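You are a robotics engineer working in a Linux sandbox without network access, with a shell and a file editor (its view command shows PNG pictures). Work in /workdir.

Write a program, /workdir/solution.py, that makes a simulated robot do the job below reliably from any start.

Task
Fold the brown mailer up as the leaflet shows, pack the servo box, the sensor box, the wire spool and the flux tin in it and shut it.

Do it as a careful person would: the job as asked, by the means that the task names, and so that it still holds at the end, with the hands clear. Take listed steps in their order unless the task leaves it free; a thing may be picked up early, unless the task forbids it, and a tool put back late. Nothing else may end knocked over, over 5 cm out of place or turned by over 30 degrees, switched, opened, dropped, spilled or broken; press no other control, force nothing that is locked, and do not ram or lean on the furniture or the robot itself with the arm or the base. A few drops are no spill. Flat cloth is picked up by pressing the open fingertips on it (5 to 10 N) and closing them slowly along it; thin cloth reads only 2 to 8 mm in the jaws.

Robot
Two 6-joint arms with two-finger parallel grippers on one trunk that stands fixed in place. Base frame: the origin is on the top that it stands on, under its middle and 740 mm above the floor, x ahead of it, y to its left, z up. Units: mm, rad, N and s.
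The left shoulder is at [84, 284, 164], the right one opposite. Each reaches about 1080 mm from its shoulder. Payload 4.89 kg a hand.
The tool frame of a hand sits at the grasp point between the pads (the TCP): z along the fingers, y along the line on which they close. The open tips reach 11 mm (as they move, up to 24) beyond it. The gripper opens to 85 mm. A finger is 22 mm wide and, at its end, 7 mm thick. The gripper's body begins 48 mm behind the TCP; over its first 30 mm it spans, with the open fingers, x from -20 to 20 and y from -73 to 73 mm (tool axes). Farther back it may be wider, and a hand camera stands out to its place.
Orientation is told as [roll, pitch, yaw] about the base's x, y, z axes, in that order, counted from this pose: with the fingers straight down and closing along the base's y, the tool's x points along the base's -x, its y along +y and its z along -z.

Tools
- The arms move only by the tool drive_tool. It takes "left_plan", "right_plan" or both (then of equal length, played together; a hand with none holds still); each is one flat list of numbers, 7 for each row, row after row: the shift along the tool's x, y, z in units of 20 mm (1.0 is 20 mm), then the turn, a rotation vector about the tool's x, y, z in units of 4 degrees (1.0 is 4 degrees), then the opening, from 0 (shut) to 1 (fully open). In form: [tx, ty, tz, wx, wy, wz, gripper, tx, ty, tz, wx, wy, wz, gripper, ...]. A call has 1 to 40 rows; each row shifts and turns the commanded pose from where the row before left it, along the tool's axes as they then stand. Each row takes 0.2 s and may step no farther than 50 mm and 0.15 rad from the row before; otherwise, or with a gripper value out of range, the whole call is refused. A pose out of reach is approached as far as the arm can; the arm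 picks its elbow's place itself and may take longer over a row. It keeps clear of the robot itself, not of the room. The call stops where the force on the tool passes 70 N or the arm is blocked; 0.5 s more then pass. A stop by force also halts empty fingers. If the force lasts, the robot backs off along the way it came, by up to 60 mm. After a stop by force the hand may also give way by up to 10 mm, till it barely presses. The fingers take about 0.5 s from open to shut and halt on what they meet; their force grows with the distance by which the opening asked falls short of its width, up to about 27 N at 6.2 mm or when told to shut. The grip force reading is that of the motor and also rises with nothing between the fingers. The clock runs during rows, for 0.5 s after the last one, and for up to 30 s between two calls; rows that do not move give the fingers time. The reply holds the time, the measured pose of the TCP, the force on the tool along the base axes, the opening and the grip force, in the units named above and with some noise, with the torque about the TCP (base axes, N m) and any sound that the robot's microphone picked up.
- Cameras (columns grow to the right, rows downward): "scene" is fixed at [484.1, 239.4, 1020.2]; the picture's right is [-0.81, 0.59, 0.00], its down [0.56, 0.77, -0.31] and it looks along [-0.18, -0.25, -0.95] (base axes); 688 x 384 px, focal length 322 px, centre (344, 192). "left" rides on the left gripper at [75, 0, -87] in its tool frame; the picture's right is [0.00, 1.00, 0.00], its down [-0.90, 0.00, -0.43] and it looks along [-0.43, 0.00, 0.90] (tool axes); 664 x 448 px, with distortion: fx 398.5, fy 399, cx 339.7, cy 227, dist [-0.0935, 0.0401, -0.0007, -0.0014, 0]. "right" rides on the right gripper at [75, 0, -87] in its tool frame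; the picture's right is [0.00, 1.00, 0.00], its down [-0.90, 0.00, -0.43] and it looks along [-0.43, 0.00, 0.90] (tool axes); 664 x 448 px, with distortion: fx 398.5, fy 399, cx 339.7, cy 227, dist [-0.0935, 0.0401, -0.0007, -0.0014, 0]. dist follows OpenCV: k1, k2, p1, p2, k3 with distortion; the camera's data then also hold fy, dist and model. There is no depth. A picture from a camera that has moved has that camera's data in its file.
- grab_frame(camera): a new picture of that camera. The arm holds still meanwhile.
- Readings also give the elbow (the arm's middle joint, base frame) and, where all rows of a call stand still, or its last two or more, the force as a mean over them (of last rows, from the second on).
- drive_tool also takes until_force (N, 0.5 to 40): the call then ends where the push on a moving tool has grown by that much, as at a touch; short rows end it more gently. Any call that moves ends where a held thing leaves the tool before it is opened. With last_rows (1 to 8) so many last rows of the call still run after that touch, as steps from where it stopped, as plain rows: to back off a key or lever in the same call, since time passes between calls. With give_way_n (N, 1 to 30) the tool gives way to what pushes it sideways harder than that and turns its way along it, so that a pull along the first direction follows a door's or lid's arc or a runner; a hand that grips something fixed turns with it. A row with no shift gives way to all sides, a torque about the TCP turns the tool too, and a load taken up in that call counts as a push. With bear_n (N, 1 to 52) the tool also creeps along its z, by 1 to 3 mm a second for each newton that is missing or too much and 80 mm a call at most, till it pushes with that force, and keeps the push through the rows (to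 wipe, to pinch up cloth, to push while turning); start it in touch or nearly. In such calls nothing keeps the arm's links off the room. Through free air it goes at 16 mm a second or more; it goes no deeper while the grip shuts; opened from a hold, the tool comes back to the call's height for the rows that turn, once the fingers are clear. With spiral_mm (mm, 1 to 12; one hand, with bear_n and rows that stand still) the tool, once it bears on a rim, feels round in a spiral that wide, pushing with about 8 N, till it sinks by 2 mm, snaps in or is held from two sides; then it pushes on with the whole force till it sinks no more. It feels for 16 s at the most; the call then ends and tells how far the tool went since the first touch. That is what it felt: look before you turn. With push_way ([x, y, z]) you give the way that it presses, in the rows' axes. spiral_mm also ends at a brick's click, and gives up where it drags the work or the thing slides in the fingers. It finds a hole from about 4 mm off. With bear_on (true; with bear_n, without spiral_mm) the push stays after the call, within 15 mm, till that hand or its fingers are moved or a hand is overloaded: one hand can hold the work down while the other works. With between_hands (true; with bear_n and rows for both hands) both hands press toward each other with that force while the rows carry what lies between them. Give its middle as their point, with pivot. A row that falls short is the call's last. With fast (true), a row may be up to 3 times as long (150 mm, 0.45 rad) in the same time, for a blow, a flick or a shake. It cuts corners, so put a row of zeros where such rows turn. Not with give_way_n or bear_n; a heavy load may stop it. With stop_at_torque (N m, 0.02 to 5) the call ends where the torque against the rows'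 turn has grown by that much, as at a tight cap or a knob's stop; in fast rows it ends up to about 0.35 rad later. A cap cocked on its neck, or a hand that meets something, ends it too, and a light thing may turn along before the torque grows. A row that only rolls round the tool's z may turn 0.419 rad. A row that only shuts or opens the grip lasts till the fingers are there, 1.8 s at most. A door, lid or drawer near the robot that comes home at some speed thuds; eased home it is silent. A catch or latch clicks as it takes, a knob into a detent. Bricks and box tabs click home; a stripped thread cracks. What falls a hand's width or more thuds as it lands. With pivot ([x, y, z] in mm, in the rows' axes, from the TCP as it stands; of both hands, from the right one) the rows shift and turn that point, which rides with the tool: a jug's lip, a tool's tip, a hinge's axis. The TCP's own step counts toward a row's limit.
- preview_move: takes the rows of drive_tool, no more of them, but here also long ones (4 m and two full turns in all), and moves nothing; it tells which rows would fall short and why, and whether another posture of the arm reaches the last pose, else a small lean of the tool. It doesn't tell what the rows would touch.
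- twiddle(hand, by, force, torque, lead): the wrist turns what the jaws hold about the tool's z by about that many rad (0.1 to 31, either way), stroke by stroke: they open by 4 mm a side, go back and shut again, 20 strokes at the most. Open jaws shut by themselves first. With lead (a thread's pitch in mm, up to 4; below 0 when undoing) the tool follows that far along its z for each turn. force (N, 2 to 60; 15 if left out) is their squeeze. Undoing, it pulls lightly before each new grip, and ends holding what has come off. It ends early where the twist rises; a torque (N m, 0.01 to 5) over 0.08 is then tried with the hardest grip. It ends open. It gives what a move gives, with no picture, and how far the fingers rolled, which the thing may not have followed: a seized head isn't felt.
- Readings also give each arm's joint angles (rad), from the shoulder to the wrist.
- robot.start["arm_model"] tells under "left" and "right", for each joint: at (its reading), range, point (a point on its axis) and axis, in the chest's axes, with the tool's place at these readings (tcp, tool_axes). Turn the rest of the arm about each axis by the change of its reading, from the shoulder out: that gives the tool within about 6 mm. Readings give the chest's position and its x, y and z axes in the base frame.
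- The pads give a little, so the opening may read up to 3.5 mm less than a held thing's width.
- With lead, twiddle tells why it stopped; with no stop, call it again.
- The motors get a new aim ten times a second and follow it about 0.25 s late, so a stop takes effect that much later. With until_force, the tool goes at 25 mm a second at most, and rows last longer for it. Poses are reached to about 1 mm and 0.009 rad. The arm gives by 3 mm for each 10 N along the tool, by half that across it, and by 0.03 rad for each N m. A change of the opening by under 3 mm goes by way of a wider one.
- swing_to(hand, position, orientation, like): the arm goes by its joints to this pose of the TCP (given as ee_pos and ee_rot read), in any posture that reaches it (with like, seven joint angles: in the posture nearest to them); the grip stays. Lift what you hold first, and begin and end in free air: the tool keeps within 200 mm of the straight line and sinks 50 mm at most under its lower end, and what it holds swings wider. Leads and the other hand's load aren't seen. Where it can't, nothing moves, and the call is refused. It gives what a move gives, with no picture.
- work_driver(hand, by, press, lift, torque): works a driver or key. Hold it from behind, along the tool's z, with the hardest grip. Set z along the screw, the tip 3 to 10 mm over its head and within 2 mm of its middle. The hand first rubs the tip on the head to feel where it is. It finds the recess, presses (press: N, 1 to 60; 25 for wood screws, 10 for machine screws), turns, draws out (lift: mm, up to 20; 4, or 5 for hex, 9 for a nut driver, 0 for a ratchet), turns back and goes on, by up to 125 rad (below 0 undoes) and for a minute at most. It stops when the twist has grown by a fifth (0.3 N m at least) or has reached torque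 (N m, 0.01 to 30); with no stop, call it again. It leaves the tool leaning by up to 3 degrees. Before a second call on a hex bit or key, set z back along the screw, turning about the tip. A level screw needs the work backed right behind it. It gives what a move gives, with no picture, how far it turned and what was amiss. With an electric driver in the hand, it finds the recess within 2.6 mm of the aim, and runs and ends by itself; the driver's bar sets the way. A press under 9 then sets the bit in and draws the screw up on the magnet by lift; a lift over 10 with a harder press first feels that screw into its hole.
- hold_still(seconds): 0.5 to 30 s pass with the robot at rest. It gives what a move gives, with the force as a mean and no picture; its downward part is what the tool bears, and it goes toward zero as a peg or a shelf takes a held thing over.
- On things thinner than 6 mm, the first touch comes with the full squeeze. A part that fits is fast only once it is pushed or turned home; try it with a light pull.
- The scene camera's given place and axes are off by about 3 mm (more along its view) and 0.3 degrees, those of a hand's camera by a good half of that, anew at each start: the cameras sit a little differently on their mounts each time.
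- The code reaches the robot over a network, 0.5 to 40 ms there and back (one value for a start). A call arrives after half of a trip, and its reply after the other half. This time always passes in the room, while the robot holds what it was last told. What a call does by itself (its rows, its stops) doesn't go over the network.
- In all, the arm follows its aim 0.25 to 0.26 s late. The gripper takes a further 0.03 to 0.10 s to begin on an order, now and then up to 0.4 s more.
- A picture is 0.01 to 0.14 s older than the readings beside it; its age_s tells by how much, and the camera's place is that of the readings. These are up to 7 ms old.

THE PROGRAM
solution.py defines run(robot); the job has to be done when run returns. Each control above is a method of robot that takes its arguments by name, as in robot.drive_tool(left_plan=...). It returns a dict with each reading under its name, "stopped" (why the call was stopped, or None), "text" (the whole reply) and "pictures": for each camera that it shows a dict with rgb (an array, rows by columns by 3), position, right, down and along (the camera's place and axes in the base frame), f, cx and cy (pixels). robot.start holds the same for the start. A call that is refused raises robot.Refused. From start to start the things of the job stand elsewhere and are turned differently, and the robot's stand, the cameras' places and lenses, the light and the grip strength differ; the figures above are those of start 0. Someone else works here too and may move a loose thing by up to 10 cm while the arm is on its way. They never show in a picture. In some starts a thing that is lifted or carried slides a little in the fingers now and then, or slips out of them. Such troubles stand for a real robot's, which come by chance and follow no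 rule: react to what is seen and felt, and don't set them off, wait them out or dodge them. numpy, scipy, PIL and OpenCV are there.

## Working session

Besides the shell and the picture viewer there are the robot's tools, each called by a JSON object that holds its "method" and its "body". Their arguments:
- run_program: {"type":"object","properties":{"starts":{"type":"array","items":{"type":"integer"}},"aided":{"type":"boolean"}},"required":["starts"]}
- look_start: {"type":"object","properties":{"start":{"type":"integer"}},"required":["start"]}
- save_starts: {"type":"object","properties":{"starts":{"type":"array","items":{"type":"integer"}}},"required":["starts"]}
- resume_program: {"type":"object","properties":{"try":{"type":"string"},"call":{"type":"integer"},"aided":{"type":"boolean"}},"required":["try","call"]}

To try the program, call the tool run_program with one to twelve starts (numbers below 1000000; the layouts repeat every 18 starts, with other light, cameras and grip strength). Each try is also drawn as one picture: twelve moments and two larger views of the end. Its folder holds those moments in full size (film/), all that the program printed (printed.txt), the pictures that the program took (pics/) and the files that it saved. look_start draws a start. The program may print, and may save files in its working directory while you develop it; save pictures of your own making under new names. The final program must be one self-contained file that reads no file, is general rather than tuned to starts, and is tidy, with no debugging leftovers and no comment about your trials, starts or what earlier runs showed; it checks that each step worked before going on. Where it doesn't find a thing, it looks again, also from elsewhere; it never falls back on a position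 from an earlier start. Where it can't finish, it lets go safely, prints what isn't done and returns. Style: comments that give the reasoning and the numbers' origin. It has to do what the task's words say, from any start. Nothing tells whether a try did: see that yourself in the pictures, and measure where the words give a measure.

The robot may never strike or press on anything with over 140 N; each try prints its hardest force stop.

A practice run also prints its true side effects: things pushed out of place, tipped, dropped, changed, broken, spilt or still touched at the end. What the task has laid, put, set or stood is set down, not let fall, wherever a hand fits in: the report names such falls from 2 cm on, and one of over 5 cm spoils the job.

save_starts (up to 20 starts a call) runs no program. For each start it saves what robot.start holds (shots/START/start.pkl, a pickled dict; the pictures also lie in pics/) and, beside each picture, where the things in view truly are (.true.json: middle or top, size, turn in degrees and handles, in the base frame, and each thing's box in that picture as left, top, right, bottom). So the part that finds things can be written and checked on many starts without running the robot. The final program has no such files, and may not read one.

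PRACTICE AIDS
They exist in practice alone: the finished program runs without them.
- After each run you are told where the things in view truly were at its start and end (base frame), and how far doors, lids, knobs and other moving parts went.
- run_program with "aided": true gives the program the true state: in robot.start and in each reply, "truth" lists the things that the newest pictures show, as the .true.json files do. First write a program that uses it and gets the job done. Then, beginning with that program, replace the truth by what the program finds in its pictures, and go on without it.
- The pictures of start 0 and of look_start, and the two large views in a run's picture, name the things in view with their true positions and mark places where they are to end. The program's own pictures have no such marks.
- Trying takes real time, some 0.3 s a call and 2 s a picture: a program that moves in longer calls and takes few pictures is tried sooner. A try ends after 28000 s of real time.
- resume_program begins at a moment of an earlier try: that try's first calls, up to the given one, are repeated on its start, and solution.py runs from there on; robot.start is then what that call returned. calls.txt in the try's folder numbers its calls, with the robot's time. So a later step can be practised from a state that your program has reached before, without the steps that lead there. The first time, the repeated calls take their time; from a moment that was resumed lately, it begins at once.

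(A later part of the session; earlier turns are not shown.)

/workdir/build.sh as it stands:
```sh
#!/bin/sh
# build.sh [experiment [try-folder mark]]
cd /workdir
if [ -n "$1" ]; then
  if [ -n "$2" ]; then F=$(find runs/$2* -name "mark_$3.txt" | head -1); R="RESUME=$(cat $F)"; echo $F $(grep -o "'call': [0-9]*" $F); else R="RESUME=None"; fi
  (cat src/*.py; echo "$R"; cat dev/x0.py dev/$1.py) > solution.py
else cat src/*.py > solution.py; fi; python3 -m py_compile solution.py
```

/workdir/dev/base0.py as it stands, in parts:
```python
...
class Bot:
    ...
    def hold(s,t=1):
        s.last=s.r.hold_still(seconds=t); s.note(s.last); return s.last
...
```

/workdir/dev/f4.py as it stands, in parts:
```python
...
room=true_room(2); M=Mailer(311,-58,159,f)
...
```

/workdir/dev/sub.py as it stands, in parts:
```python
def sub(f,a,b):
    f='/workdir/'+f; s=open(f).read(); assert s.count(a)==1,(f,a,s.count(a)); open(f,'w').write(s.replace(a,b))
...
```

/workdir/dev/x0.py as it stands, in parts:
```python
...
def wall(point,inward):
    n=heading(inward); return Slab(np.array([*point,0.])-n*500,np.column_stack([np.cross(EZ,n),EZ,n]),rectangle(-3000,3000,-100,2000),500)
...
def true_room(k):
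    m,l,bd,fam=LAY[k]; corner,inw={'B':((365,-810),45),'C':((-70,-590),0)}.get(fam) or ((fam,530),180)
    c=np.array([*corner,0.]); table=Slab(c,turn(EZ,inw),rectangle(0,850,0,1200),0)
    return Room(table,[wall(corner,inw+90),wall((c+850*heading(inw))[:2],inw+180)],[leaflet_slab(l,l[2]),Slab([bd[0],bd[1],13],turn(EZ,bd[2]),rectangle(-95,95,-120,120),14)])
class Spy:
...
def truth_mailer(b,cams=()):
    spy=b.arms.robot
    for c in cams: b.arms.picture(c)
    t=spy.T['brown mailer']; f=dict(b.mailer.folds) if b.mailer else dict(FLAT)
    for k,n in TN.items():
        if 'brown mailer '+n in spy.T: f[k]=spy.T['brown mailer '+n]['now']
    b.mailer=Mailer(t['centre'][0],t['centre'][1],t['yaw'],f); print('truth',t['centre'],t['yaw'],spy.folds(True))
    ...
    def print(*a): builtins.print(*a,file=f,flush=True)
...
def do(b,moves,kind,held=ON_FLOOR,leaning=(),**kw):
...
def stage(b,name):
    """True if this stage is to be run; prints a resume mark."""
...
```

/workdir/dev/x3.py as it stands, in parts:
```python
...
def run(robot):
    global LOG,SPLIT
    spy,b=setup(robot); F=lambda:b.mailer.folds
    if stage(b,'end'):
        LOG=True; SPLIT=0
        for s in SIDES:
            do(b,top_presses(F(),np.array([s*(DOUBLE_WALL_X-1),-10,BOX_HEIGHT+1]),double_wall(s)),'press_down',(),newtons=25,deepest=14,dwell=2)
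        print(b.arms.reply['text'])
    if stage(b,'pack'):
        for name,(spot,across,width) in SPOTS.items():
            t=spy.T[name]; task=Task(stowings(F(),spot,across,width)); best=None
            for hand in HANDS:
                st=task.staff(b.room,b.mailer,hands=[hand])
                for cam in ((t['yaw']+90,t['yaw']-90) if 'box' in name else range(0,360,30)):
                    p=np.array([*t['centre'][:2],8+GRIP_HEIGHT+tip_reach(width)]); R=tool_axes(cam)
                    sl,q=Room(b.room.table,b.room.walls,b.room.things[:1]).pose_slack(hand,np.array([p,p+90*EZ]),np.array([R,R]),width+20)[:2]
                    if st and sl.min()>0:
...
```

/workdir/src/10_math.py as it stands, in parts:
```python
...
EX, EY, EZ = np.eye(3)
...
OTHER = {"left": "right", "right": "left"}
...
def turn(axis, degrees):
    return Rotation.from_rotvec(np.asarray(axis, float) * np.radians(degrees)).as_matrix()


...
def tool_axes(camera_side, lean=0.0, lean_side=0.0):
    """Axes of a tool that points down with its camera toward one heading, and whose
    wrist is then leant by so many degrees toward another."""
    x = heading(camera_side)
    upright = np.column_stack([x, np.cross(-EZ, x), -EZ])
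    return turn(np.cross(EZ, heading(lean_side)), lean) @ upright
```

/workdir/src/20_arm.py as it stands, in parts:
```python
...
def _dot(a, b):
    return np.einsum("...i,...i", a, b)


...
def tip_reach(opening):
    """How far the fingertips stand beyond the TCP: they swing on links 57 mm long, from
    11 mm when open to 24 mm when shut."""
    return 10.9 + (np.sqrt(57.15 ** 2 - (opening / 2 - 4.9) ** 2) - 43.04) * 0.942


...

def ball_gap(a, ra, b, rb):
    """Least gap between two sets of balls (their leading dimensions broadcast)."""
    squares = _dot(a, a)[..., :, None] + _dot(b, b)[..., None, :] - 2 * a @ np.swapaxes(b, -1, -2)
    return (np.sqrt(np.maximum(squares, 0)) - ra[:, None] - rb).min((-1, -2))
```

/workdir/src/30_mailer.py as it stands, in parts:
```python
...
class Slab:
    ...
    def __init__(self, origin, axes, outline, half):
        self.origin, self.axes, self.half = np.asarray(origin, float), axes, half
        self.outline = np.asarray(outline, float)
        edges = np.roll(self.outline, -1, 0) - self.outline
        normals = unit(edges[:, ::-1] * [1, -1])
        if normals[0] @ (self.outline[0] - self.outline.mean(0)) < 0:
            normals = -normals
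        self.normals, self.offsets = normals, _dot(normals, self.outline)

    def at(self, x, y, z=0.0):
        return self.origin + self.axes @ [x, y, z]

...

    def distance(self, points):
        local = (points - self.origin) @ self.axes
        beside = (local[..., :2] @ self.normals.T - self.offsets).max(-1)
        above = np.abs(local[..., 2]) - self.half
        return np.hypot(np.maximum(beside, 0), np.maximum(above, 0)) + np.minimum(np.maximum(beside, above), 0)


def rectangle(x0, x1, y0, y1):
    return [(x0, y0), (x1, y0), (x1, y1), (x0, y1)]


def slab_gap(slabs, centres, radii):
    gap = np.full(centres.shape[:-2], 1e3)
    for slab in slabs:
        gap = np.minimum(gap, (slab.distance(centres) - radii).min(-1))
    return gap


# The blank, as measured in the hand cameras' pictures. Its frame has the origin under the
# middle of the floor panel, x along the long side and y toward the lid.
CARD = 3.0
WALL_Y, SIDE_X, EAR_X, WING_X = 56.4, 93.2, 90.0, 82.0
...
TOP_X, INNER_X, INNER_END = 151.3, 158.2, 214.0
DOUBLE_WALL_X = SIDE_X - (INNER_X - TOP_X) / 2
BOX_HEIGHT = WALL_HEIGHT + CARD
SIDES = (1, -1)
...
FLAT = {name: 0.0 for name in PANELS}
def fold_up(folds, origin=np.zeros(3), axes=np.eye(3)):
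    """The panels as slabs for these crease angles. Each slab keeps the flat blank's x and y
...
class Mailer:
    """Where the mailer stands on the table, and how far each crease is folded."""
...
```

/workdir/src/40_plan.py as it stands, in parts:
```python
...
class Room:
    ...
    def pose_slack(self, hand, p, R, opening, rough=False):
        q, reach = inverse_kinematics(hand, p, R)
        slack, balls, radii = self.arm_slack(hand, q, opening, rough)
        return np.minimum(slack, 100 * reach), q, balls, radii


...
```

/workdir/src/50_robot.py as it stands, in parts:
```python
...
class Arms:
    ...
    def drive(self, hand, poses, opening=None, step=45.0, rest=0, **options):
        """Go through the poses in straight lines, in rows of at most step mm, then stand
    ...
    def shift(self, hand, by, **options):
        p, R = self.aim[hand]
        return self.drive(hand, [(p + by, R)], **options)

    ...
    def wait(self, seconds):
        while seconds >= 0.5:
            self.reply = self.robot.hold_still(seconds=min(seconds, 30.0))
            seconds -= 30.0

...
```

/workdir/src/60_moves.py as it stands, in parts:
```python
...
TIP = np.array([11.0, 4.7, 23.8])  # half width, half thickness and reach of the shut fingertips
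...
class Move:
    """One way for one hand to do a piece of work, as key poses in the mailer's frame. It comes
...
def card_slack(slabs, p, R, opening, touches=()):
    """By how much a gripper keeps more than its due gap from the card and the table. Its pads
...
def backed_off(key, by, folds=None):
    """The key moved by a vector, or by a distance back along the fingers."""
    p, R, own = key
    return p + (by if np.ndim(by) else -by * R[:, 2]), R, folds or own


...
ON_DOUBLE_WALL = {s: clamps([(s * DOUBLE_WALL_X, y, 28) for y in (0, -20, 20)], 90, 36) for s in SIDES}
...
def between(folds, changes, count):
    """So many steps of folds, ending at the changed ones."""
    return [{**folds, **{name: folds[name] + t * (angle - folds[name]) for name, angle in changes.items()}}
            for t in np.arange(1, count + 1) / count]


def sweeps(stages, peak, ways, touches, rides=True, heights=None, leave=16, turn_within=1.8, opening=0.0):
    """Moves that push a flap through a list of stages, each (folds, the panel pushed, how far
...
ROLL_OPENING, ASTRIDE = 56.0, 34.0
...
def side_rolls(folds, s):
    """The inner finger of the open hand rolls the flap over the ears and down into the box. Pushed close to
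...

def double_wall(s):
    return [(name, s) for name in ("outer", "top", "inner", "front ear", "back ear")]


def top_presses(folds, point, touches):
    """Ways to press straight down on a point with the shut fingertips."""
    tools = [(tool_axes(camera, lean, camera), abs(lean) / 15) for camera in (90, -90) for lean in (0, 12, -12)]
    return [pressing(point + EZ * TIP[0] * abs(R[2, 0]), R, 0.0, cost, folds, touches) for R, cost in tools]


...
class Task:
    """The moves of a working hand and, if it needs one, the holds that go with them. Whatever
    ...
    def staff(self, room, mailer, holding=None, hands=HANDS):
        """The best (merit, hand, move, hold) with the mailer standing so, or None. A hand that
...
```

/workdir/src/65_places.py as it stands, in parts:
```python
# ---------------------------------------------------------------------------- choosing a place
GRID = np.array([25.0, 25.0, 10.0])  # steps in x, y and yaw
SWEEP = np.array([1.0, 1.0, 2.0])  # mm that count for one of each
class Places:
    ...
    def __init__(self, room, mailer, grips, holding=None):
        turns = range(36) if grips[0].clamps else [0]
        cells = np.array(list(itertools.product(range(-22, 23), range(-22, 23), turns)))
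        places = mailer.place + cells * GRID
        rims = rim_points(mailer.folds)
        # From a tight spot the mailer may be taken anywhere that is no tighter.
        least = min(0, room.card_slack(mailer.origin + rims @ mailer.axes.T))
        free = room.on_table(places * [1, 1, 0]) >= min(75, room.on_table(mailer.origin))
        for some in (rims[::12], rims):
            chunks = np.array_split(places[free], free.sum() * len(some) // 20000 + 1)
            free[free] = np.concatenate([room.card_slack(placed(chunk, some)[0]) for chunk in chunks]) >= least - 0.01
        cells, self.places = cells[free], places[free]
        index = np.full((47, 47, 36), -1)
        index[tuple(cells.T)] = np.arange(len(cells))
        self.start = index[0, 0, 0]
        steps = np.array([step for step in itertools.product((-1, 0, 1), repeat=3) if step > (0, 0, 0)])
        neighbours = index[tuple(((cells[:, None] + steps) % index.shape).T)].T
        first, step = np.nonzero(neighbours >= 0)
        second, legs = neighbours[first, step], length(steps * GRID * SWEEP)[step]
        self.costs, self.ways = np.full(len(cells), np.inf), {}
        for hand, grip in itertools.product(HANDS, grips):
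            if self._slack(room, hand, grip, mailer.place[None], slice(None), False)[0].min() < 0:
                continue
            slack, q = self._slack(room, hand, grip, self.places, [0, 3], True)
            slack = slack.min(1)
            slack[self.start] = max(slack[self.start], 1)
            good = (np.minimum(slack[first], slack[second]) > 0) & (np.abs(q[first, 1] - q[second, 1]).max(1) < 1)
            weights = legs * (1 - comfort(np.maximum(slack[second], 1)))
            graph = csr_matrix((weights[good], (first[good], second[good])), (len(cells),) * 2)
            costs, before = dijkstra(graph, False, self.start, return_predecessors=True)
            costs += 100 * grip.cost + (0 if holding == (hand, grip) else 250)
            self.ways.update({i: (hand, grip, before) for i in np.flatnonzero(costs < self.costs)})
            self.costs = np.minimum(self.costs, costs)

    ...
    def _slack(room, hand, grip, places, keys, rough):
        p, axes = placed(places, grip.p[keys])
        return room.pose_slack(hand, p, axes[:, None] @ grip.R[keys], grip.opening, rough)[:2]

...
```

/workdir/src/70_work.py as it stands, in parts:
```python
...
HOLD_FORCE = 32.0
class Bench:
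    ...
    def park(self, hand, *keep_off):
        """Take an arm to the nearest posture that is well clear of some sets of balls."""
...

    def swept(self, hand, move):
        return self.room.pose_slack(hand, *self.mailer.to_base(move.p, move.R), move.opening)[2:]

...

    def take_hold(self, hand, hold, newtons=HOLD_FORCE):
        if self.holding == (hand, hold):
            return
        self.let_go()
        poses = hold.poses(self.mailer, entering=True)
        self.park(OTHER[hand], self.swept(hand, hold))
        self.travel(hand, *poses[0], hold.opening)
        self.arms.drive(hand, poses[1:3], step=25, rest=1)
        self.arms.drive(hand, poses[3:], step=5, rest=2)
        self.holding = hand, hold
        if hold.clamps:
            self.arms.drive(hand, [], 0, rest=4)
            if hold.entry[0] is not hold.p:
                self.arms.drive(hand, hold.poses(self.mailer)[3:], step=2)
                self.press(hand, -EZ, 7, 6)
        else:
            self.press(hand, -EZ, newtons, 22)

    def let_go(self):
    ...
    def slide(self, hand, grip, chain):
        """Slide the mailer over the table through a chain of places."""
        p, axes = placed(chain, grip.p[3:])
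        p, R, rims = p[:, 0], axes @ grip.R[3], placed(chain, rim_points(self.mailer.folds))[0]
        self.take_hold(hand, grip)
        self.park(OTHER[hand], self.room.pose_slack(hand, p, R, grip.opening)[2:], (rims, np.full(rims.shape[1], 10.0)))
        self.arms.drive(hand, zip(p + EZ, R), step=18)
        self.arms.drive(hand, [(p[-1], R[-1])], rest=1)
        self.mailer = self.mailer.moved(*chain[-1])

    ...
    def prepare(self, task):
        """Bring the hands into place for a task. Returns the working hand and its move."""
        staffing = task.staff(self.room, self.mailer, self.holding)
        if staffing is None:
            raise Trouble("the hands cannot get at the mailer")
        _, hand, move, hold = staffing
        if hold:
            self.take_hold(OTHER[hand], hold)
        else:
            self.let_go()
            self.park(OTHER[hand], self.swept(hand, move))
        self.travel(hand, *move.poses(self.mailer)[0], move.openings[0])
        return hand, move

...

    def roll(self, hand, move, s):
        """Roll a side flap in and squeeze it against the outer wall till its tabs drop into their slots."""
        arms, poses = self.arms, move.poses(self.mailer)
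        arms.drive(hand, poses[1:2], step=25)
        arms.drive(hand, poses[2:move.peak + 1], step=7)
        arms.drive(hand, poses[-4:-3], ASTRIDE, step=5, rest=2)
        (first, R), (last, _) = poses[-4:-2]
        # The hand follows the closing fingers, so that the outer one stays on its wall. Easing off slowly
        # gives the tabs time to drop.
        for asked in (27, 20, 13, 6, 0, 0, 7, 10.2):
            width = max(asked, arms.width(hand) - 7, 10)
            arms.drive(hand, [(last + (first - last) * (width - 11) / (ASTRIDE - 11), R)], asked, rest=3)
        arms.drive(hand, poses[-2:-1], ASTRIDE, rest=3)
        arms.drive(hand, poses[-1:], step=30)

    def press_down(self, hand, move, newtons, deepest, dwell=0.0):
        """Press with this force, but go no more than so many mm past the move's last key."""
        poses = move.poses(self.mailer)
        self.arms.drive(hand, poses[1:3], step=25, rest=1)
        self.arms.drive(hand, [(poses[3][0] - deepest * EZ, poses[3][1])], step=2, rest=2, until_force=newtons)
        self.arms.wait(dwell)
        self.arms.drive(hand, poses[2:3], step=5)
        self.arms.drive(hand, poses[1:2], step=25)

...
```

```bash
cd /workdir; sed -n 262,300p src/60_moves.py; cat dev/x2.py; cat dev/dry.py; cat dev/fake.py; cat lg.sh; cat dev/sub.py; nproc; free -g
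```

```text
    leans += [(lean, 0, 25, 45) for lean in (0, 20, 35)]
    ways = [((s * 141.5, toward * 74), tool_axes(side, lean, out + inward * aside), tool_axes(side, last_lean, out + inward * last_aside),
             (lean + last_lean) / 60) for (lean, aside, last_lean, last_aside), side in itertools.product(leans, range(0, 360, 30))]
    return sweeps(stages, 10, ways, [name], rides=False, heights=[20] * 7 + list(np.linspace(18, 8, 7)))


ROLL_OPENING, ASTRIDE = 56.0, 34.0


def _side_raised(folds, s, count):
    outer, top, inner = ("outer", s), ("top", s), ("inner", s)
    loaded = {**folds, outer: max(folds[outer], 12) + 2, top: folds[top] + 6, inner: folds[inner] + 5}
    return [(loaded, inner, 14)] + stages_of(inner, 14, loaded, {outer: 90}, count)


def side_raises(folds, s):
    """The side flap comes up about its innermost crease till it meets the ears."""
    there = _side_raised(folds, s, 6)
    back = stages_of(("inner", s), 14, there[-1][0], sprung_back(there[-1][0], folds), 3)
    ways = [((s * INNER_END, y), *[flap_tool(90 - 90 * s, lean, s * sideways, spin) for lean in (30, last_lean)],
             abs(sideways) / 12 + abs(y) / 12)
            for y, last_lean, sideways, spin in itertools.product((0, -12), (0, 15), (0, 12, 24, -12), (0, 180))]
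    return sweeps(there + back, len(there) - 1, ways, [("inner", s), ("top", s)])


def side_rolls(folds, s):
    """The inner finger of the open hand rolls the flap over the ears and down into the box. Pushed close to
    its creases, the flap bends at the first of them as far as it can; as it sinks, the finger drags toward
    its rim, which keeps the outer wall drawn in. Then the hand stands astride the double wall."""
    top, inner = ("top", s), ("inner", s)
    there = [(folds, inner, 14)] + _side_raised(folds, s, 3)
    for changes, overlaps, count in (({top: 92, inner: 14}, (14, 28), 5), ({top: 97, inner: 56}, (28, 8), 5)):
        there += stages_of(inner, overlaps[0], there[-1][0], changes, count, overlaps[1])
    ways = [((s * INNER_END, y), *[turn(EX, sideways) @ tool_axes(camera, lean, 90 - 90 * s) for lean in (first_lean, 0)],
             abs(sideways) / 12 + abs(y) / 12)
            for y, first_lean, sideways, camera in itertools.product((0, -10), (30, 20), (0, 10, 20, -10), (90, -90))]
    moves = []
    for move in sweeps(there, len(there) - 1, ways, [], turn_within=3.3, opening=ROLL_OPENING):
        keys, R = list(zip(move.p, move.R, move.folds))[:move.peak + 1], move.R[-1]
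def run(robot):
    global LOG,SPLIT
    spy,b=setup(robot); F=lambda:b.mailer.folds
    if stage(b,'front'):
        LOG=False
        do(b,picks(F(),['front'],[(x,-114.5) for x in (-55,-32,32,55)],50,15),'pick')
        LOG=True
        do(b,front_pushes(F()),'push',dwell=10)
    if stage(b,'back'):
        LOG=True; SPLIT=0
        do(b,picks(F(),['tuck'],[(x,277) for x in (-30,0,30)],55,15),'pick',ON_LID)
        LOG=False
        do(b,back_raises(F()),'push',ON_FLOOR+ON_SIDE_FLAPS,dwell=2)
    LOG=True; SPLIT=8
    if stage(b,'over'):
        do(b,back_overbends(F()),'push',lid_stops(F()),('lid','tuck'),dwell=10)
        truth_mailer(b,['scene'])
    for s in SIDES:
        H=ON_FRONT+([] if s>0 else ON_DOUBLE_WALL[1])
        if stage(b,'ears%d'%s):
            LOG=False
            for e in ('back ear','front ear'):
                do(b,ear_pushes(F(),(e,s)),'push',ON_FRONT,dwell=10)
        LOG=True
        if stage(b,'roll%d'%s):
            do(b,side_rolls(F(),s),'push',H,dwell=10,tilt=s)
        SPLIT=4
        if stage(b,'pinch%d'%s):
            do(b,side_pinches(F(),s),'pinch',ON_BACK[-s] if s>0 else H,[('wing',-s),('back ear',-s),'back'])
            truth_mailer(b,['scene','left','right'])
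            if F()['inner',s]<80 or F()['top',s]<80: break
    stage(b,'end')
# kinematic dry run: folds jump to the move's last stage
import sys; sys.path[:0]=['/workdir','/workdir/dev']
import solution as S, fake, os
os.chdir('/tmp'); S.open=lambda n,m:sys.stdout if n=='log.txt' else open(n,m)
S.Bench.press=lambda *a,**k:None
fake.Fake.hold_still=lambda s,seconds:s.l
tm=S.truth_mailer; S.truth_mailer=lambda b,cams=():None if b.mailer else tm(b)
do=S.do
def dry(b,moves,kind,*a,**k):
    S.LOG=False; h,m=do(b,moves,kind,*a,**k); f=dict(m.folds[-1])
    if kind=='pick': f={n:(v*.45 if n in m.touches else v) for n,v in f.items()}
    b.mailer=b.mailer.folded(f); print('  t=%.0f'%b.arms.reply['time'],kind,m.touches)
S.do=dry
import why
pk=S.Bench.park
def park(b,h,*k):
    try: return pk(b,h,*k)
    except S.Trouble:
        p,R=b.arms.aim[h]; print('park fail',h,b.mailer.from_base(p),b.slack_function(h,0)(b.arms.joints(h)),why.why(b.room,h,S.np.array([p,p]),S.np.array([R,R]),0),b.arms.joints(h),'other',S.ball_gap(*b.arms.balls(h),*b.arms.balls(S.OTHER[h])),'card',S.slab_gap(b.mailer.slabs().values(),*b.arms.balls(h)),b.mailer.folds); raise
S.Bench.park=park
S.run(fake.Fake(S,int(sys.argv[1])))
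# kinematic stand-in for the robot: rows are followed exactly, no forces
import pickle,json,numpy as np
class Fake:
    class Refused(Exception): pass
    def __init__(s,S,start):
        s.S=S; s.start=pickle.load(open(f'/workdir/shots/{start}/start.pkl','rb')); T=[]
        for c in ('scene','left','right'): T+=json.load(open(f'/workdir/shots/{start}/pics/000_{c}.true.json'))['things']
        s.start['truth']=T; s.l=dict(s.start); s.t=0
    def drive_tool(s,**k):
        S=s.S; l=dict(s.l)
        for h in ('left','right'):
            if h+'_plan' not in k: continue
            p=np.array(l[h+'_ee_pos'],float); R=S.Rotation.from_euler('xyz',l[h+'_ee_rot']).as_matrix()@S.TOOL_DOWN
            rows=np.reshape(k[h+'_plan'],(-1,7)); assert len(rows)<=40
            for r in rows:
                assert np.linalg.norm(r[:3])*20<=50 and np.radians(np.linalg.norm(r[3:6])*4)<=.15
                p=p+R@r[:3]*20; R=R@S.Rotation.from_rotvec(np.radians(r[3:6]*4)).as_matrix()
            l[h+'_ee_pos']=p; l[h+'_ee_rot']=S.Rotation.from_matrix(R@S.TOOL_DOWN).as_euler('xyz'); l[h+'_gripper_width']=rows[-1,6]*85
            l[h+'_joint angles']=np.insert(S.inverse_kinematics(h,p,R)[0],2,0)
        l['time']+=len(rows)*.2+.5; s.l=l; return l
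    def grab_frame(s,camera): return s.start
#!/bin/sh
sed -E 's/array//g; s/  +/ /g; s/\[ /[/g; s/ \]/]/g' /workdir/runs/$1*/log.txt | cut -c1-${2:-230}
def sub(f,a,b):
    f='/workdir/'+f; s=open(f).read(); assert s.count(a)==1,(f,a,s.count(a)); open(f,'w').write(s.replace(a,b))
def between(f,a,b,new):
    f='/workdir/'+f; s=open(f).read(); assert s.count(a)==1,(f,a,s.count(a)); i=s.index(a); j=s.index(b,i+1) if b else len(s); open(f,'w').write(s[:i]+new+s[j:])
2
               total        used        free      shared  buff/cache   available
Mem:               3           0           3           0           0           3
Swap:              0           0           0
```

```bash
cd /workdir; ls runs | tail -5; ./lg.sh 037 200 | tail -30
```

```text
033_start2
034_start2
035_start2
036_start2
037_start2
 #369 r t783 [146.7 -315.5 123.4] F [-0.4 -0.3 -0.5] w59.6 H [0.1 -0.3 1.1] [0. 0.] 158.0 
 #370 r t784 [146.4 -313.6 60.6] F [-0.6 0.1 0.] w59.6 H [0.4 0.3 1.1] [0. 0.] 158.0 
 #371 r t786 [147.9 -315.7 37.] F [0.5 0.1 -0.1] w59.6 H [0.1 0.6 0.3] [0. 0.] 158.0 
 #372 r t787 [147.8 -315.7 37.1] F [0. -0. 0.1] w38.7 H [-0.8 0.1 0.1] [0. 0.] 158.0 
 #373 r t788 [147.8 -315.5 44.8] F [0.5 -0.7 -0.5] w38.7 H [-0.4 -0.3 -1.1] [0. 0.] 158.0 
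 #374 r t790 [146.6 -317.4 124.5] F [-0.1 -0.2 -0.] w38.7 H [-0.3 -0. 0.] [0. 0.] 158.0 
 #375 r t792 [146.6 -317.5 124.5] F [0. 0.1 -0.2] w38.7 H [-0.6 -0.3 -0.4] [0. 0.] 158.0 
 #376 r t794 [53.9 4. 138.4] F [-0.7 0.6 0.2] w38.7 H [0.7 -0.1 0.4] [0. 0.] 158.0 
 #377 r t795 [51.2 3.9 98.3] F [1.2 0. 0.1] w38.7 H [0.9 0.1 -0.4] [0. 0.] 158.0 
 #378 r t798 [52. 2.9 37.9] F [0.1 -0.3 -0.3] w38.7 H [1. -0. 0.7] [0. 0.] 158.0 
 #379 r t799 [51.1 2.3 32.] F [-0.3 -0. -0.1] w38.7 H [0.5 -0.8 -0.7] [0. 0.] 158.0 stopped in row 6 (right hand): the force on the tool changed by as muc 
 #380 r t800 [51.1 2.3 32.] F [0.3 -0.1 0.1] w46.6 H [0.4 -0.2 1.] [0.6 1.3] 159.0 
 #381 r t801 [51.6 -0.3 39.] F [0.4 0.1 1.2] w46.6 H [-0.4 0.5 -1.1] [0.6 1.3] 159.0 
 #382 r t803 [50.8 1.8 139.8] F [0.6 -0.2 0.5] w46.6 H [-0.4 0. 0.2] [0.6 1.3] 159.0 
truth [311.0, -58.0, 2.0] 159.0 front=88 back=87 lid=-29 tuck=23 fe+=89 be+=89 o+=89 t+=92 i+=86 fe-?=88 be-?=85 o-?=51 t-?=53 i-?=65
[('servo box', ([0.5, -18. , 12.]), 0.0, 0), ('sensor box', ([-0.2, 25.6, 12.]), 0.0, 0), ('wire spool', ([-50.3, -0. , 12.]), -279.0, 0), ('flux tin', ([48.7, 1.5, 12.]), -260.0, 0)]
== STAGE wing1 384
slid [311. -58. 159.] [211. -83. 19.]
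truth [208.0, -83.0, 2.0] 20.0 front=89 back=87 lid?=-29 tuck?=23 fe+=89 be+?=89 o+?=89 t+=92 i+=86 fe-=88 be-=84 o-=51 t-=53 i-=65
task 0.5s 129.9s (0.0, 'left', ([137.2, 114.4, 126.3]), ([-42.3, -25.1, -87.1]), (([-40. , 122.8, 187.6]), ([0. , -15.6, -98.8])))
truth [209.0, -82.0, 2.0] 20.0 front?=89 back=87 lid=-29 tuck=23 fe+?=89 be+=89 o+?=89 t+=92 i+?=86 fe-?=88 be-=84 o-?=51 t-=53 i-=65
 #402 l t875 [137.4 132.4 125.] F [0.2 -0.6 -0.2] w0.0 H [-1. 0.6 -0.1] [0. 0.] 20.0 
 #403 l t877 [127.5 79.1 147.2] F [1.1 0.8 -0.2] w0.0 w+=42 H [-1.3 -1.3 -0.3] [-2.9 -2.1] 18.0 
 #404 l t879 [87.1 59.9 153.3] F [1.1 -0.8 1.4] w0.0 w+=111 H [-1.9 -0.6 0.6] [-2.6 -1.2] 19.0 
 #405 l t881 [53.7 59.7 139.8] F [1.4 -1.2 0.1] w0.0 tuck=23 w+=157 H [-2.5 0.3 0.1] [-1.6 -1.5] 19.0 
 #406 l t892 [53.8 59.8 139.9] F [0.9 -0.6 0.5] w0.0 w+=157 H [-1.2 0.6 0.2] [-1.3 -0.6] 20.0 
 #407 l t894 [120.7 59. 154.3] F [-0.4 -0.1 -0.6] w0.0 tuck=23 w+=93 H [-0.1 0.1 0.2] [0. 0.] 20.0 
 #408 l t895 [146.9 27.2 213.1] F [0.3 0.9 -0.3] w0.0 H [0. 0. 0.3] [0. 0.] 20.0 
truth [209.0, -82.0, 2.0] 20.0 front?=89 back=87 lid=-30 tuck=23 fe+?=89 be+=89 w+=93 o+=89 t+=92 i+=86 fe-?=88 be-?=84 o-?=51 t-?=53 i-=65
== STAGE wing-1 413
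```

```bash
cd /workdir; cat > dev/p1.py <<'EOF'
from sub import *
between('src/60_moves.py','''    moves = []
    for move in sweeps(there, len(there) - 1, ways, [], turn_within=3.3''','def double_wall(s):','''    moves = []
    for move in sweeps(there, len(there) - 1, ways, [], turn_within=3.3, opening=ROLL_OPENING):
        keys = list(zip(move.p, move.R, move.folds))[:move.peak + 1]
        moves.append(_with_pinch(keys, [ROLL_OPENING] * len(keys), s, move.cost, move.peak))
    return moves


def _astride(s, y, R, height, opening, wall=SIDE_X):
    """The TCP position at which the outer finger lies on the outer wall, its tip at that height."""
    tips = np.array([s * (wall + CARD / 2 + 1 - opening / 2), y, height + TIP[0] * abs(R[2, 0])])
    return tips - tip_reach(opening) * R[:, 2]


def _with_pinch(keys, openings, s, cost, peak):
    """A roll's last keys: astride the double wall, shut on it, rubbed down it, and pressing on its top."""
    p, R, folds = keys[-1]
    y, home = p[1] + TIP[2] * R[1, 2], {**folds, ("top", s): 90, ("inner", s): 90}
    pinch = _astride(s, y, R, 12, 11), R, home
    top = np.array([s * (DOUBLE_WALL_X - 1), y, BOX_HEIGHT + 3 + TIP[0] * abs(R[2, 0])]) - TIP[2] * R[:, 2], R, home
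    tail = [(_astride(s, y, R, 12, ASTRIDE), R, folds), pinch, backed_off(pinch, -7.5 * EZ), backed_off(top, 10), top, backed_off(top, 30)]
    return Move(keys + tail, openings + [ASTRIDE, 11, ASTRIDE, ASTRIDE, 0, 0], double_wall(s), cost, peak=peak)


def side_rerolls(folds, s):
    """A side flap that has sprung out again lies over the ears like a hook. The outer finger stands the wall
    up, and the inner one takes the flap down with it."""
    outer, wide, moves = ("outer", s), 80.0, []
    stages = [folds] + between(folds, {outer: 90}, 4)
    tops = [fold_up(f)[outer].at(s * TOP_X, 0) for f in stages]
    for y, sideways, camera in itertools.product((0, -10), (0, 10, 20, -10), (90, -90)):
        R = turn(EX, sideways) @ tool_axes(camera)
        keys = [(_astride(s, y, R, top[2] - 8, wide, abs(top[0])), R, f) for top, f in zip(tops, stages)]
        near = backed_off(keys[0], 10 * s * EX)
        keys = [backed_off(near, 70), near] + keys + [(_astride(s, y, R, tops[-1][2] - 6, ASTRIDE), R, stages[-1])]
        moves.append(_with_pinch(keys, [wide] * (len(keys) - 1) + [ASTRIDE], s, abs(sideways) / 12 + abs(y) / 12, len(keys) - 2))
    return moves


''')
between('src/70_work.py','    def roll(self, hand, move, s):','    def press_down(','''    def roll(self, hand, move):
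        """Roll a side flap in, squeeze it against the outer wall till its tabs drop into their slots, and press it home."""
        arms, poses = self.arms, move.poses(self.mailer)
        arms.drive(hand, poses[1:2], step=25)
        arms.drive(hand, poses[2:move.peak + 1], step=7)
        arms.wait(3)
        for pose in poses[move.peak + 1:-5]:
            arms.drive(hand, [pose], ASTRIDE, step=5, rest=2)
        (first, R), (last, _), rubbed, above, top, away = poses[-6:]
        # The hand follows the closing fingers, so that the outer one stays on its wall.
        for asked in (27, 20, 13, 6, 0, 0):
            width = max(asked, arms.width(hand) - 7, 10)
            arms.drive(hand, [(last + (first - last) * (width - 11) / (ASTRIDE - 11), R)], asked, rest=2)
        arms.drive(hand, [rubbed], step=2, rest=2)
        # Easing off slowly gives the tabs time to drop.
        for asked in (7, 10.2, ASTRIDE):
            arms.drive(hand, [], asked, rest=3)
        arms.drive(hand, [above], step=20)
        arms.drive(hand, [top], 0, step=4, rest=2)
        arms.shift(hand, -14 * EZ, step=2, rest=2, until_force=25)
        arms.wait(2)
        arms.drive(hand, [above], step=5)
        arms.drive(hand, [away], step=25)

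''')
# parking before the hold
sub('src/70_work.py','''    def take_hold(self, hand, hold, newtons=HOLD_FORCE):
        if self.holding == (hand, hold):
            return
        self.let_go()
        poses = hold.poses(self.mailer, entering=True)
        self.park(OTHER[hand], self.swept(hand, hold))
''','''    def take_hold(self, hand, hold, *keep_off, newtons=HOLD_FORCE):
        """The other arm first gets clear of the hold and of some more sets of balls."""
        if self.holding == (hand, hold):
            try:
                return self.park(OTHER[hand], *keep_off) if keep_off else None
            except Trouble:
                pass
        self.let_go()
        poses = hold.poses(self.mailer, entering=True)
        self.clear_away(OTHER[hand], self.swept(hand, hold), *keep_off)
''')
sub('src/70_work.py','''        self.take_hold(hand, grip)
        self.park(OTHER[hand], self.room.pose_slack(hand, p, R, grip.opening)[2:], (rims, np.full(rims.shape[1], 10.0)))
''','''        self.take_hold(hand, grip, self.room.pose_slack(hand, p, R, grip.opening)[2:], (rims, np.full(rims.shape[1], 10.0)))
''')
sub('src/70_work.py','''    def swept(self, hand, move):''','''    def clear_away(self, hand, *keep_off):
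        """Park an arm; if the other one has it boxed in, that one draws back first."""
        try:
            self.park(hand, *keep_off)
        except Trouble:
            balls, radii = self.arms.balls(hand)
            self.park(OTHER[hand], (balls, radii + 90))
            self.park(hand, *keep_off)

    def swept(self, hand, move):''')
sub('src/70_work.py','''            self.park(OTHER[hand], self.swept(hand, move))''','''            self.clear_away(OTHER[hand], self.swept(hand, move))''')
sub('src/65_places.py','GRID = np.array([25.0, 25.0, 10.0])','GRID = np.array([28.0, 28.0, 15.0])')
sub('src/65_places.py','turns = range(36) if','turns = range(24) if')
sub('src/65_places.py','range(-22, 23), range(-22, 23)','range(-19, 20), range(-19, 20)')
sub('src/65_places.py','(47, 47, 36)','(41, 41, 24)')
sub('src/65_places.py','''            slack, q = self._slack(room, hand, grip, self.places, [0, 3], True)
            slack = slack.min(1)
''','''            slack, q = self._slack(room, hand, grip, self.places, [1], True)
            slack = slack.min(1)
''')
sub('src/65_places.py','np.abs(q[first, 1] - q[second, 1])','np.abs(q[first, 0] - q[second, 0])')
EOF
cd dev; python3 p1.py; cd ..
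python3 - <<'EOF'
s=open('/workdir/dev/x3.py').read()
a=s.index("        for s in SIDES:\n            do(b,top_presses"); b=s.index("    if stage(b,'pack')")
s=s[:a]+"""        truth_mailer(b,['scene']); SPLIT=0
        do(b,top_presses(F(),np.array([(DOUBLE_WALL_X-1),-10,BOX_HEIGHT+1]),double_wall(1)),'press_down',(),newtons=25,deepest=14,dwell=2)
        for k in range(2):
            if F()['inner',-1]<80: do(b,side_rerolls(F(),-1),'roll',ON_DOUBLE_WALL[1])
"""+s[b:].replace("if stage(b,'pack'):","if 0 and stage(b,'pack'):")
open('/workdir/dev/x3.py','w').write(s)
EOF
./build.sh x3 036 end; cat dev/f4.py; grep -o "'mailer': .*'aim'" runs/036*/mark_end.txt
```

```text
runs/036_start2/mark_end.txt 'call': 303
from frac import *
import cProfile,pstats
f={**FLAT,'front':88,'back':87,'lid':-29,'tuck':23}
for s in SIDES:
    for e in ('front ear','back ear','outer','top','inner'): f[e,s]=90
room=true_room(2); M=Mailer(311,-58,159,f)
t=time.time(); T=Task(wing_pushes(f,1),tuck_clamps(f),['tuck']); print('task',time.time()-t)
grips=[h for h in ON_FRONT if h.cost<.7 and abs(h.p[3,0])<40]
t=time.time(); P=Places(room,M,grips); print('places',time.time()-t,len(P.places),np.isfinite(P.costs).sum(),len(grips))
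n=[0]
def me(p): n[0]+=1; return (T.staff(room,M.moved(*p)) or [-np.inf])[0]
pr=cProfile.Profile(); pr.enable()
t=time.time(); r=P.best(me,T.ideal-3); print('best',time.time()-t,n,r[0])
pr.disable(); pstats.Stats(pr).sort_stats('tottime').print_stats(10)
pr=cProfile.Profile(); pr.enable(); P=Places(room,M,grips[:2]); pr.disable(); pstats.Stats(pr).sort_stats('tottime').print_stats(8)
'mailer': [312.0, -57.0, 158.0, {'floor': 0.0, 'front': 88.3, 'back': 86.6, 'lid': -29.7, 'tuck': 23.2, ('front ear', 1): 89.5, ('back ear', 1): 89.5, ('wing', 1): 0.1, ('outer', 1): 89.7, ('top', 1): 79.0, ('inner', 1): 101.4, ('front ear', -1): 89.5, ('back ear', -1): 89.5, ('wing', -1): 0.4, ('outer', -1): 89.6, ('top', -1): 77.8, ('inner', -1): 101.3}], 'aim'
```

```bash
cd /workdir; export OMP_NUM_THREADS=1 OPENBLAS_NUM_THREADS=1; cat dev/frac.py; cat dev/draw.py; cat > dev/f5.py <<'EOF'
from frac import *
f={**FLAT,'front':88,'back':87,'lid':-29,'tuck':23}
for s in SIDES:
    for e in ('front ear','back ear','outer','top','inner'): f[e,s]=90
g={**f,('outer',-1):51,('top',-1):53,('inner',-1):64}
room=true_room(2); M=Mailer(311,-58,159,g)
mv=side_rerolls(g,-1); T=Task(mv,ON_DOUBLE_WALL[1]); print(len(mv),T.work and len(T.work.moves),T.ideal)
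m=mv[0]
for k,ff in enumerate(m.folds): print(k,m.p[k],m.openings[k],card_slack(fold_up(ff),m.p[k],m.R[k],m.openings[k],m.touches))
print(T.staff(room,M))
g={**f,('outer',-1):47,('top',-1):3,('inner',-1):3}
mv=side_rolls(g,-1); T=Task(mv,ON_DOUBLE_WALL[1]); print(len(mv),T.work and len(T.work.moves),T.ideal)
EOF
cd dev; python3 f5.py; python3 f4.py 2>&1 | head -60
```

```text
import sys; sys.path[:0]=['/workdir','/workdir/dev']
from solution import *
def free_places(k,folds,n):
    room=true_room(k); rng=np.random.default_rng(0); P=rng.uniform([-450,-600,-180],[600,450,180],(40000,3))
    P=P[room.on_table(P*[1,1,0])>75][:12000]; s=np.concatenate([room.card_slack(placed(c,rim_points(folds))[0]) for c in np.array_split(P,12)])
    return room,P[s>0][:n],(s>0).mean()
def frac(name,T,f,lays=(2,6,8,14,11),n=120,show=0):
    out=[]; t=time.time()
    for k in lays:
        room,P,share=free_places(k,f,n); M=np.array([(T.staff(room,Mailer(*p)) or [-99])[0] for p in P])
        out.append('L%d %2d/%2d best %5.1f'%(k,(M>-8).sum(),(M>-99).sum(),M.max()))
        if show: print(k,'free %.3f'%share,[tuple(P[i].round().astype(int).tolist()) for i in np.argsort(-M)[:show] if M[i]>-99])
    print('%-20s'%(name,),T.work and len(T.work.moves),T.holds and len(T.holds.moves),' | '.join(out),'%.0fs'%(time.time()-t),flush=True)
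import sys; sys.path[:0]=['/workdir','/workdir/dev']
from solution import *
def view(folds,hands,az,el=15,size=330,scale=.72,title=''):
    im=np.full((size,size,3),255,np.uint8); d=heading(az)*np.cos(np.radians(el))-EZ*np.sin(np.radians(el)); r=unit(np.cross(d,EZ)); up=np.cross(r,d)
    pr=lambda P:np.stack([size/2+scale*(P@r),size*.78-scale*(P@up)],-1)
    items=[]
    for n,s in fold_up(folds).items(): c=s.corners(); items.append((c.mean(0)@d,'p',pr(c),abs(s.axes[:,2]@unit([.3,.5,.8]))))
    for i,(p,R,w) in enumerate(hands):
        for c,rr in zip(*place_gripper(p,R,w)): items.append((c@d,'b',pr(c),(rr,i)))
    for z,k,a,b in sorted(items,key=lambda x:-x[0]):
        if k=='p': cv2.fillPoly(im,[a.astype(np.int32)],tuple(float(x) for x in np.array([120,170,220])*(.6+.4*b))); cv2.polylines(im,[a.astype(np.int32)],True,(0,0,0))
        else: cv2.circle(im,tuple(a.astype(int).tolist()),int(b[0]*scale),[(200,0,0),(0,150,0)][b[1]],1)
    cv2.putText(im,title,(3,12),0,.4,(0,0,0)); return im
def worst(move):
    out=[]
    for k,(p,R,f,w) in enumerate(zip(move.p,move.R,move.folds,move.openings)):
        B,r=place_gripper(p,R,w); best=(1e3,)
        for n,s in fold_up(f).items():
            g=s.distance(B)-r
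            if n in move.touches or s.corners()[:,2].max()<=3: g[:PAD_BALLS]=1e3
            if g.min()<best[0]: best=(round(float(g.min()),1),n,int(g.argmin()))
        out.append((k,*best))
    return sorted(out,key=lambda x:x[1])[:3]
def plan(room,mailers,title='',size=430,scale=.33,balls=()):
    im=np.full((size,size,3),255,np.uint8); pr=lambda P:np.stack([size/2-scale*(P[...,1]+100),size*.55-scale*(P[...,0]-60)],-1).astype(np.int32)
    cv2.fillPoly(im,[pr(room.table.corners())],(200,225,200))
    for t in room.things: cv2.polylines(im,[pr(t.corners())],True,(0,0,200))
    for i,m in enumerate(mailers):
        for s in m.slabs().values(): cv2.polylines(im,[pr(s.corners())],True,[(0,90,160),(200,0,0),(0,160,0),(160,0,160)][i%4])
    for c,r in (((60,420),75),((60,-420),75),((0,0),54),((-60,0),32)): cv2.circle(im,tuple(pr(np.array(c,float)).tolist()),int(r*scale),(0,0,0))
    for c,r in balls: cv2.circle(im,tuple(pr(np.array(c,float)).tolist()),int(r*scale),(120,120,120))
    cv2.putText(im,title,(3,12),0,.4,(0,0,0)); return im
16 10 -5.993330063671045
0 [-102.3    0.   121.5] 80.0 27.98887835206044
1 [-102.3    0.    51.5] 80.0 -0.3876584946386963
2 [-92.3   0.   51.5] 80.0 -0.3876584946386963
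3 [-84.1   0.   57. ] 80.0 2.548008196968812
4 [-75.1   0.   61.1] 80.0 4.707669051585192
5 [-65.5   0.   63.6] 80.0 6.028936041533086
6 [-55.7   0.   64.4] 80.0 6.473640562069882
7 [-78.7   0.   76.6] 34.0 12.133220784422335
8 [-78.7   0.   35. ] 34.0 -9.143312410347757
9 [-90.2   0.   36.2] 11.0 -8.49813526489626
10 [-90.2   0.   28.7] 34.0 -12.472529746645296
11 [-88.8   0.   97.9] 34.0 16.834249302719343
12 [-88.8   0.   87.9] 0.0 15.321835747039884
13 [-88.8   0.  117.9] 0.0 21.39645780793382
(-7.299071237724728, 'left', <solution.Move object at 0x7f034f0a3f70>, <solution.Move object at 0x7f034f08b570>)
32 24 -3.39999999999997
task 1.2986810207366943
places 11.839344024658203 5013 3439 12
best 1.3394222259521484 [5] -1.8961197841034136
         64767 function calls (64765 primitive calls) in 1.339 seconds

   Ordered by: internal time
   List reduced from 122 to 10 due to restriction <10>

   ncalls  tottime  percall  cumtime  percall filename:lineno(function)
      428    0.670    0.002    0.760    0.002 /workdir/solution.py:183(ball_gap)
     1938    0.147    0.000    0.147    0.000 {method 'reduce' of 'numpy.ufunc' objects}
      368    0.134    0.000    0.228    0.001 /workdir/solution.py:208(distance)
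     1384    0.037    0.000    0.037    0.000 {built-in method numpy._core._multiarray_umath.c_einsum}
       87    0.032    0.000    0.076    0.001 /workdir/solution.py:120(forward_kinematics)
       87    0.030    0.000    0.530    0.006 /workdir/solution.py:353(arm_slack)
       92    0.024    0.000    0.105    0.001 /workdir/solution.py:328(mast_gap)
       87    0.023    0.000    0.081    0.001 /workdir/solution.py:73(inverse_kinematics)


         17972 function calls in 3.795 seconds

   Ordered by: internal time
   List reduced from 197 to 8 due to restriction <8>

   ncalls  tottime  percall  cumtime  percall filename:lineno(function)
      348    1.197    0.003    2.082    0.006 /workdir/solution.py:208(distance)
     1246    1.118    0.001    1.118    0.001 {method 'reduce' of 'numpy.ufunc' objects}
       95    0.570    0.006    0.779    0.008 /workdir/solution.py:183(ball_gap)
       87    0.219    0.003    0.875    0.010 /workdir/solution.py:328(mast_gap)
       79    0.120    0.002    2.091    0.026 /workdir/solution.py:344(card_slack)
       86    0.100    0.001    0.102    0.001 /workdir/solution.py:289(placed)
        8    0.084    0.010    1.425    0.178 /workdir/solution.py:353(arm_slack)
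      419    0.075    0.000    0.075    0.000 {built-in method numpy._core._multiarray_umath.c_einsum}
```

```bash
cd /workdir; export OMP_NUM_THREADS=1 OPENBLAS_NUM_THREADS=1; cat > dev/p2.py <<'EOF'
from sub import *
between('src/30_mailer.py','''    def distance(self, points):''','def rectangle','''    def distance(self, points):
        heights = self.planes[:, :3] @ points.reshape(-1, 3).T - self.planes[:, 3:]
        beside, above = heights[1:].max(0), np.abs(heights[0]) - self.half
        outside = np.sqrt(np.maximum(beside, 0) ** 2 + np.maximum(above, 0) ** 2)
        return (outside + np.minimum(np.maximum(beside, above), 0)).reshape(points.shape[:-1])


''')
sub('src/30_mailer.py','''        self.normals, self.offsets = normals, _dot(normals, self.outline)
''','''        self.normals, self.offsets = normals, _dot(normals, self.outline)
        facing = np.vstack([axes[:, 2], normals @ axes[:, :2].T])
        self.planes = np.column_stack([facing, facing @ self.origin + np.r_[0, self.offsets]])
''')
between('src/30_mailer.py','def slab_gap(','# The blank, as measured','''def slab_gap(slabs, centres, radii):
    distance = np.full(centres.shape[:-1], 1e3)
    for slab in slabs:
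        distance = np.minimum(distance, slab.distance(centres))
    return (distance - radii).min(-1)


''')
between('src/20_arm.py','def ball_gap(a, ra, b, rb):',None,'''def ball_gap(a, ra, b, rb):
    """Least gap between two sets of balls (their leading dimensions broadcast)."""
    # One product gives all the squared distances: (a, a.a, 1) times (-2b, 1, b.b).
    left, right = np.ones(a.shape[:-1] + (5,), np.float32), np.ones(b.shape[:-2] + (5, b.shape[-2]), np.float32)
    left[..., :3], left[..., 3] = a, _dot(a, a)
    right[..., :3, :], right[..., 4, :] = -2 * np.swapaxes(b, -1, -2), _dot(b, b)
    gaps = (left.reshape(-1, 5) @ right).reshape(a.shape[:-1] + rb.shape) if b.ndim == 2 else left @ right
    gaps = np.sqrt(np.abs(gaps, out=gaps), out=gaps).reshape(gaps.shape[:-2] + (len(ra) * len(rb),))
    gaps -= (ra[:, None] + rb).astype(np.float32).ravel()
    return gaps.min(-1).astype(float)

''')
EOF
cd dev; python3 p2.py; cd ..; ./build.sh x3 036 end; cd dev;  python3 f4.py 2>&1 | cut -c1-150| head -40
```

```text
runs/036_start2/mark_end.txt 'call': 303
task 1.0034358501434326
places 6.409696578979492 5013 3439 12
best 0.5301551818847656 [5] -1.8961819231082222
         60244 function calls (60242 primitive calls) in 0.530 seconds

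   Ordered by: internal time
   List reduced from 123 to 10 due to restriction <10>

   ncalls  tottime  percall  cumtime  percall filename:lineno(function)
      356    0.108    0.000    0.167    0.000 /workdir/solution.py:183(ball_gap)
      320    0.057    0.000    0.087    0.000 /workdir/solution.py:216(distance)
     1503    0.028    0.000    0.028    0.000 {method 'reduce' of 'numpy.ufunc' objects}
     1168    0.028    0.000    0.028    0.000 {built-in method numpy._core._multiarray_umath.c_einsum}
       75    0.026    0.000    0.060    0.001 /workdir/solution.py:120(forward_kinematics)
     1319    0.025    0.000    0.025    0.000 {method 'reshape' of 'numpy.ndarray' objects}
       75    0.025    0.000    0.286    0.004 /workdir/solution.py:361(arm_slack)
       80    0.021    0.000    0.058    0.001 /workdir/solution.py:336(mast_gap)
       75    0.019    0.000    0.064    0.001 /workdir/solution.py:73(inverse_kinematics)


         19937 function calls in 1.684 seconds

   Ordered by: internal time
   List reduced from 205 to 8 due to restriction <8>

   ncalls  tottime  percall  cumtime  percall filename:lineno(function)
      348    0.492    0.001    0.654    0.002 /workdir/solution.py:216(distance)
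       87    0.193    0.002    0.380    0.004 /workdir/solution.py:336(mast_gap)
       95    0.118    0.001    0.199    0.002 /workdir/solution.py:183(ball_gap)
     1132    0.114    0.000    0.114    0.000 {method 'reshape' of 'numpy.ndarray' objects}
      993    0.109    0.000    0.109    0.000 {method 'reduce' of 'numpy.ufunc' objects}
       79    0.096    0.001    0.653    0.008 /workdir/solution.py:352(card_slack)
       86    0.091    0.001    0.092    0.001 /workdir/solution.py:297(placed)
        8    0.085    0.011    0.762    0.095 /workdir/solution.py:361(arm_slack)
```

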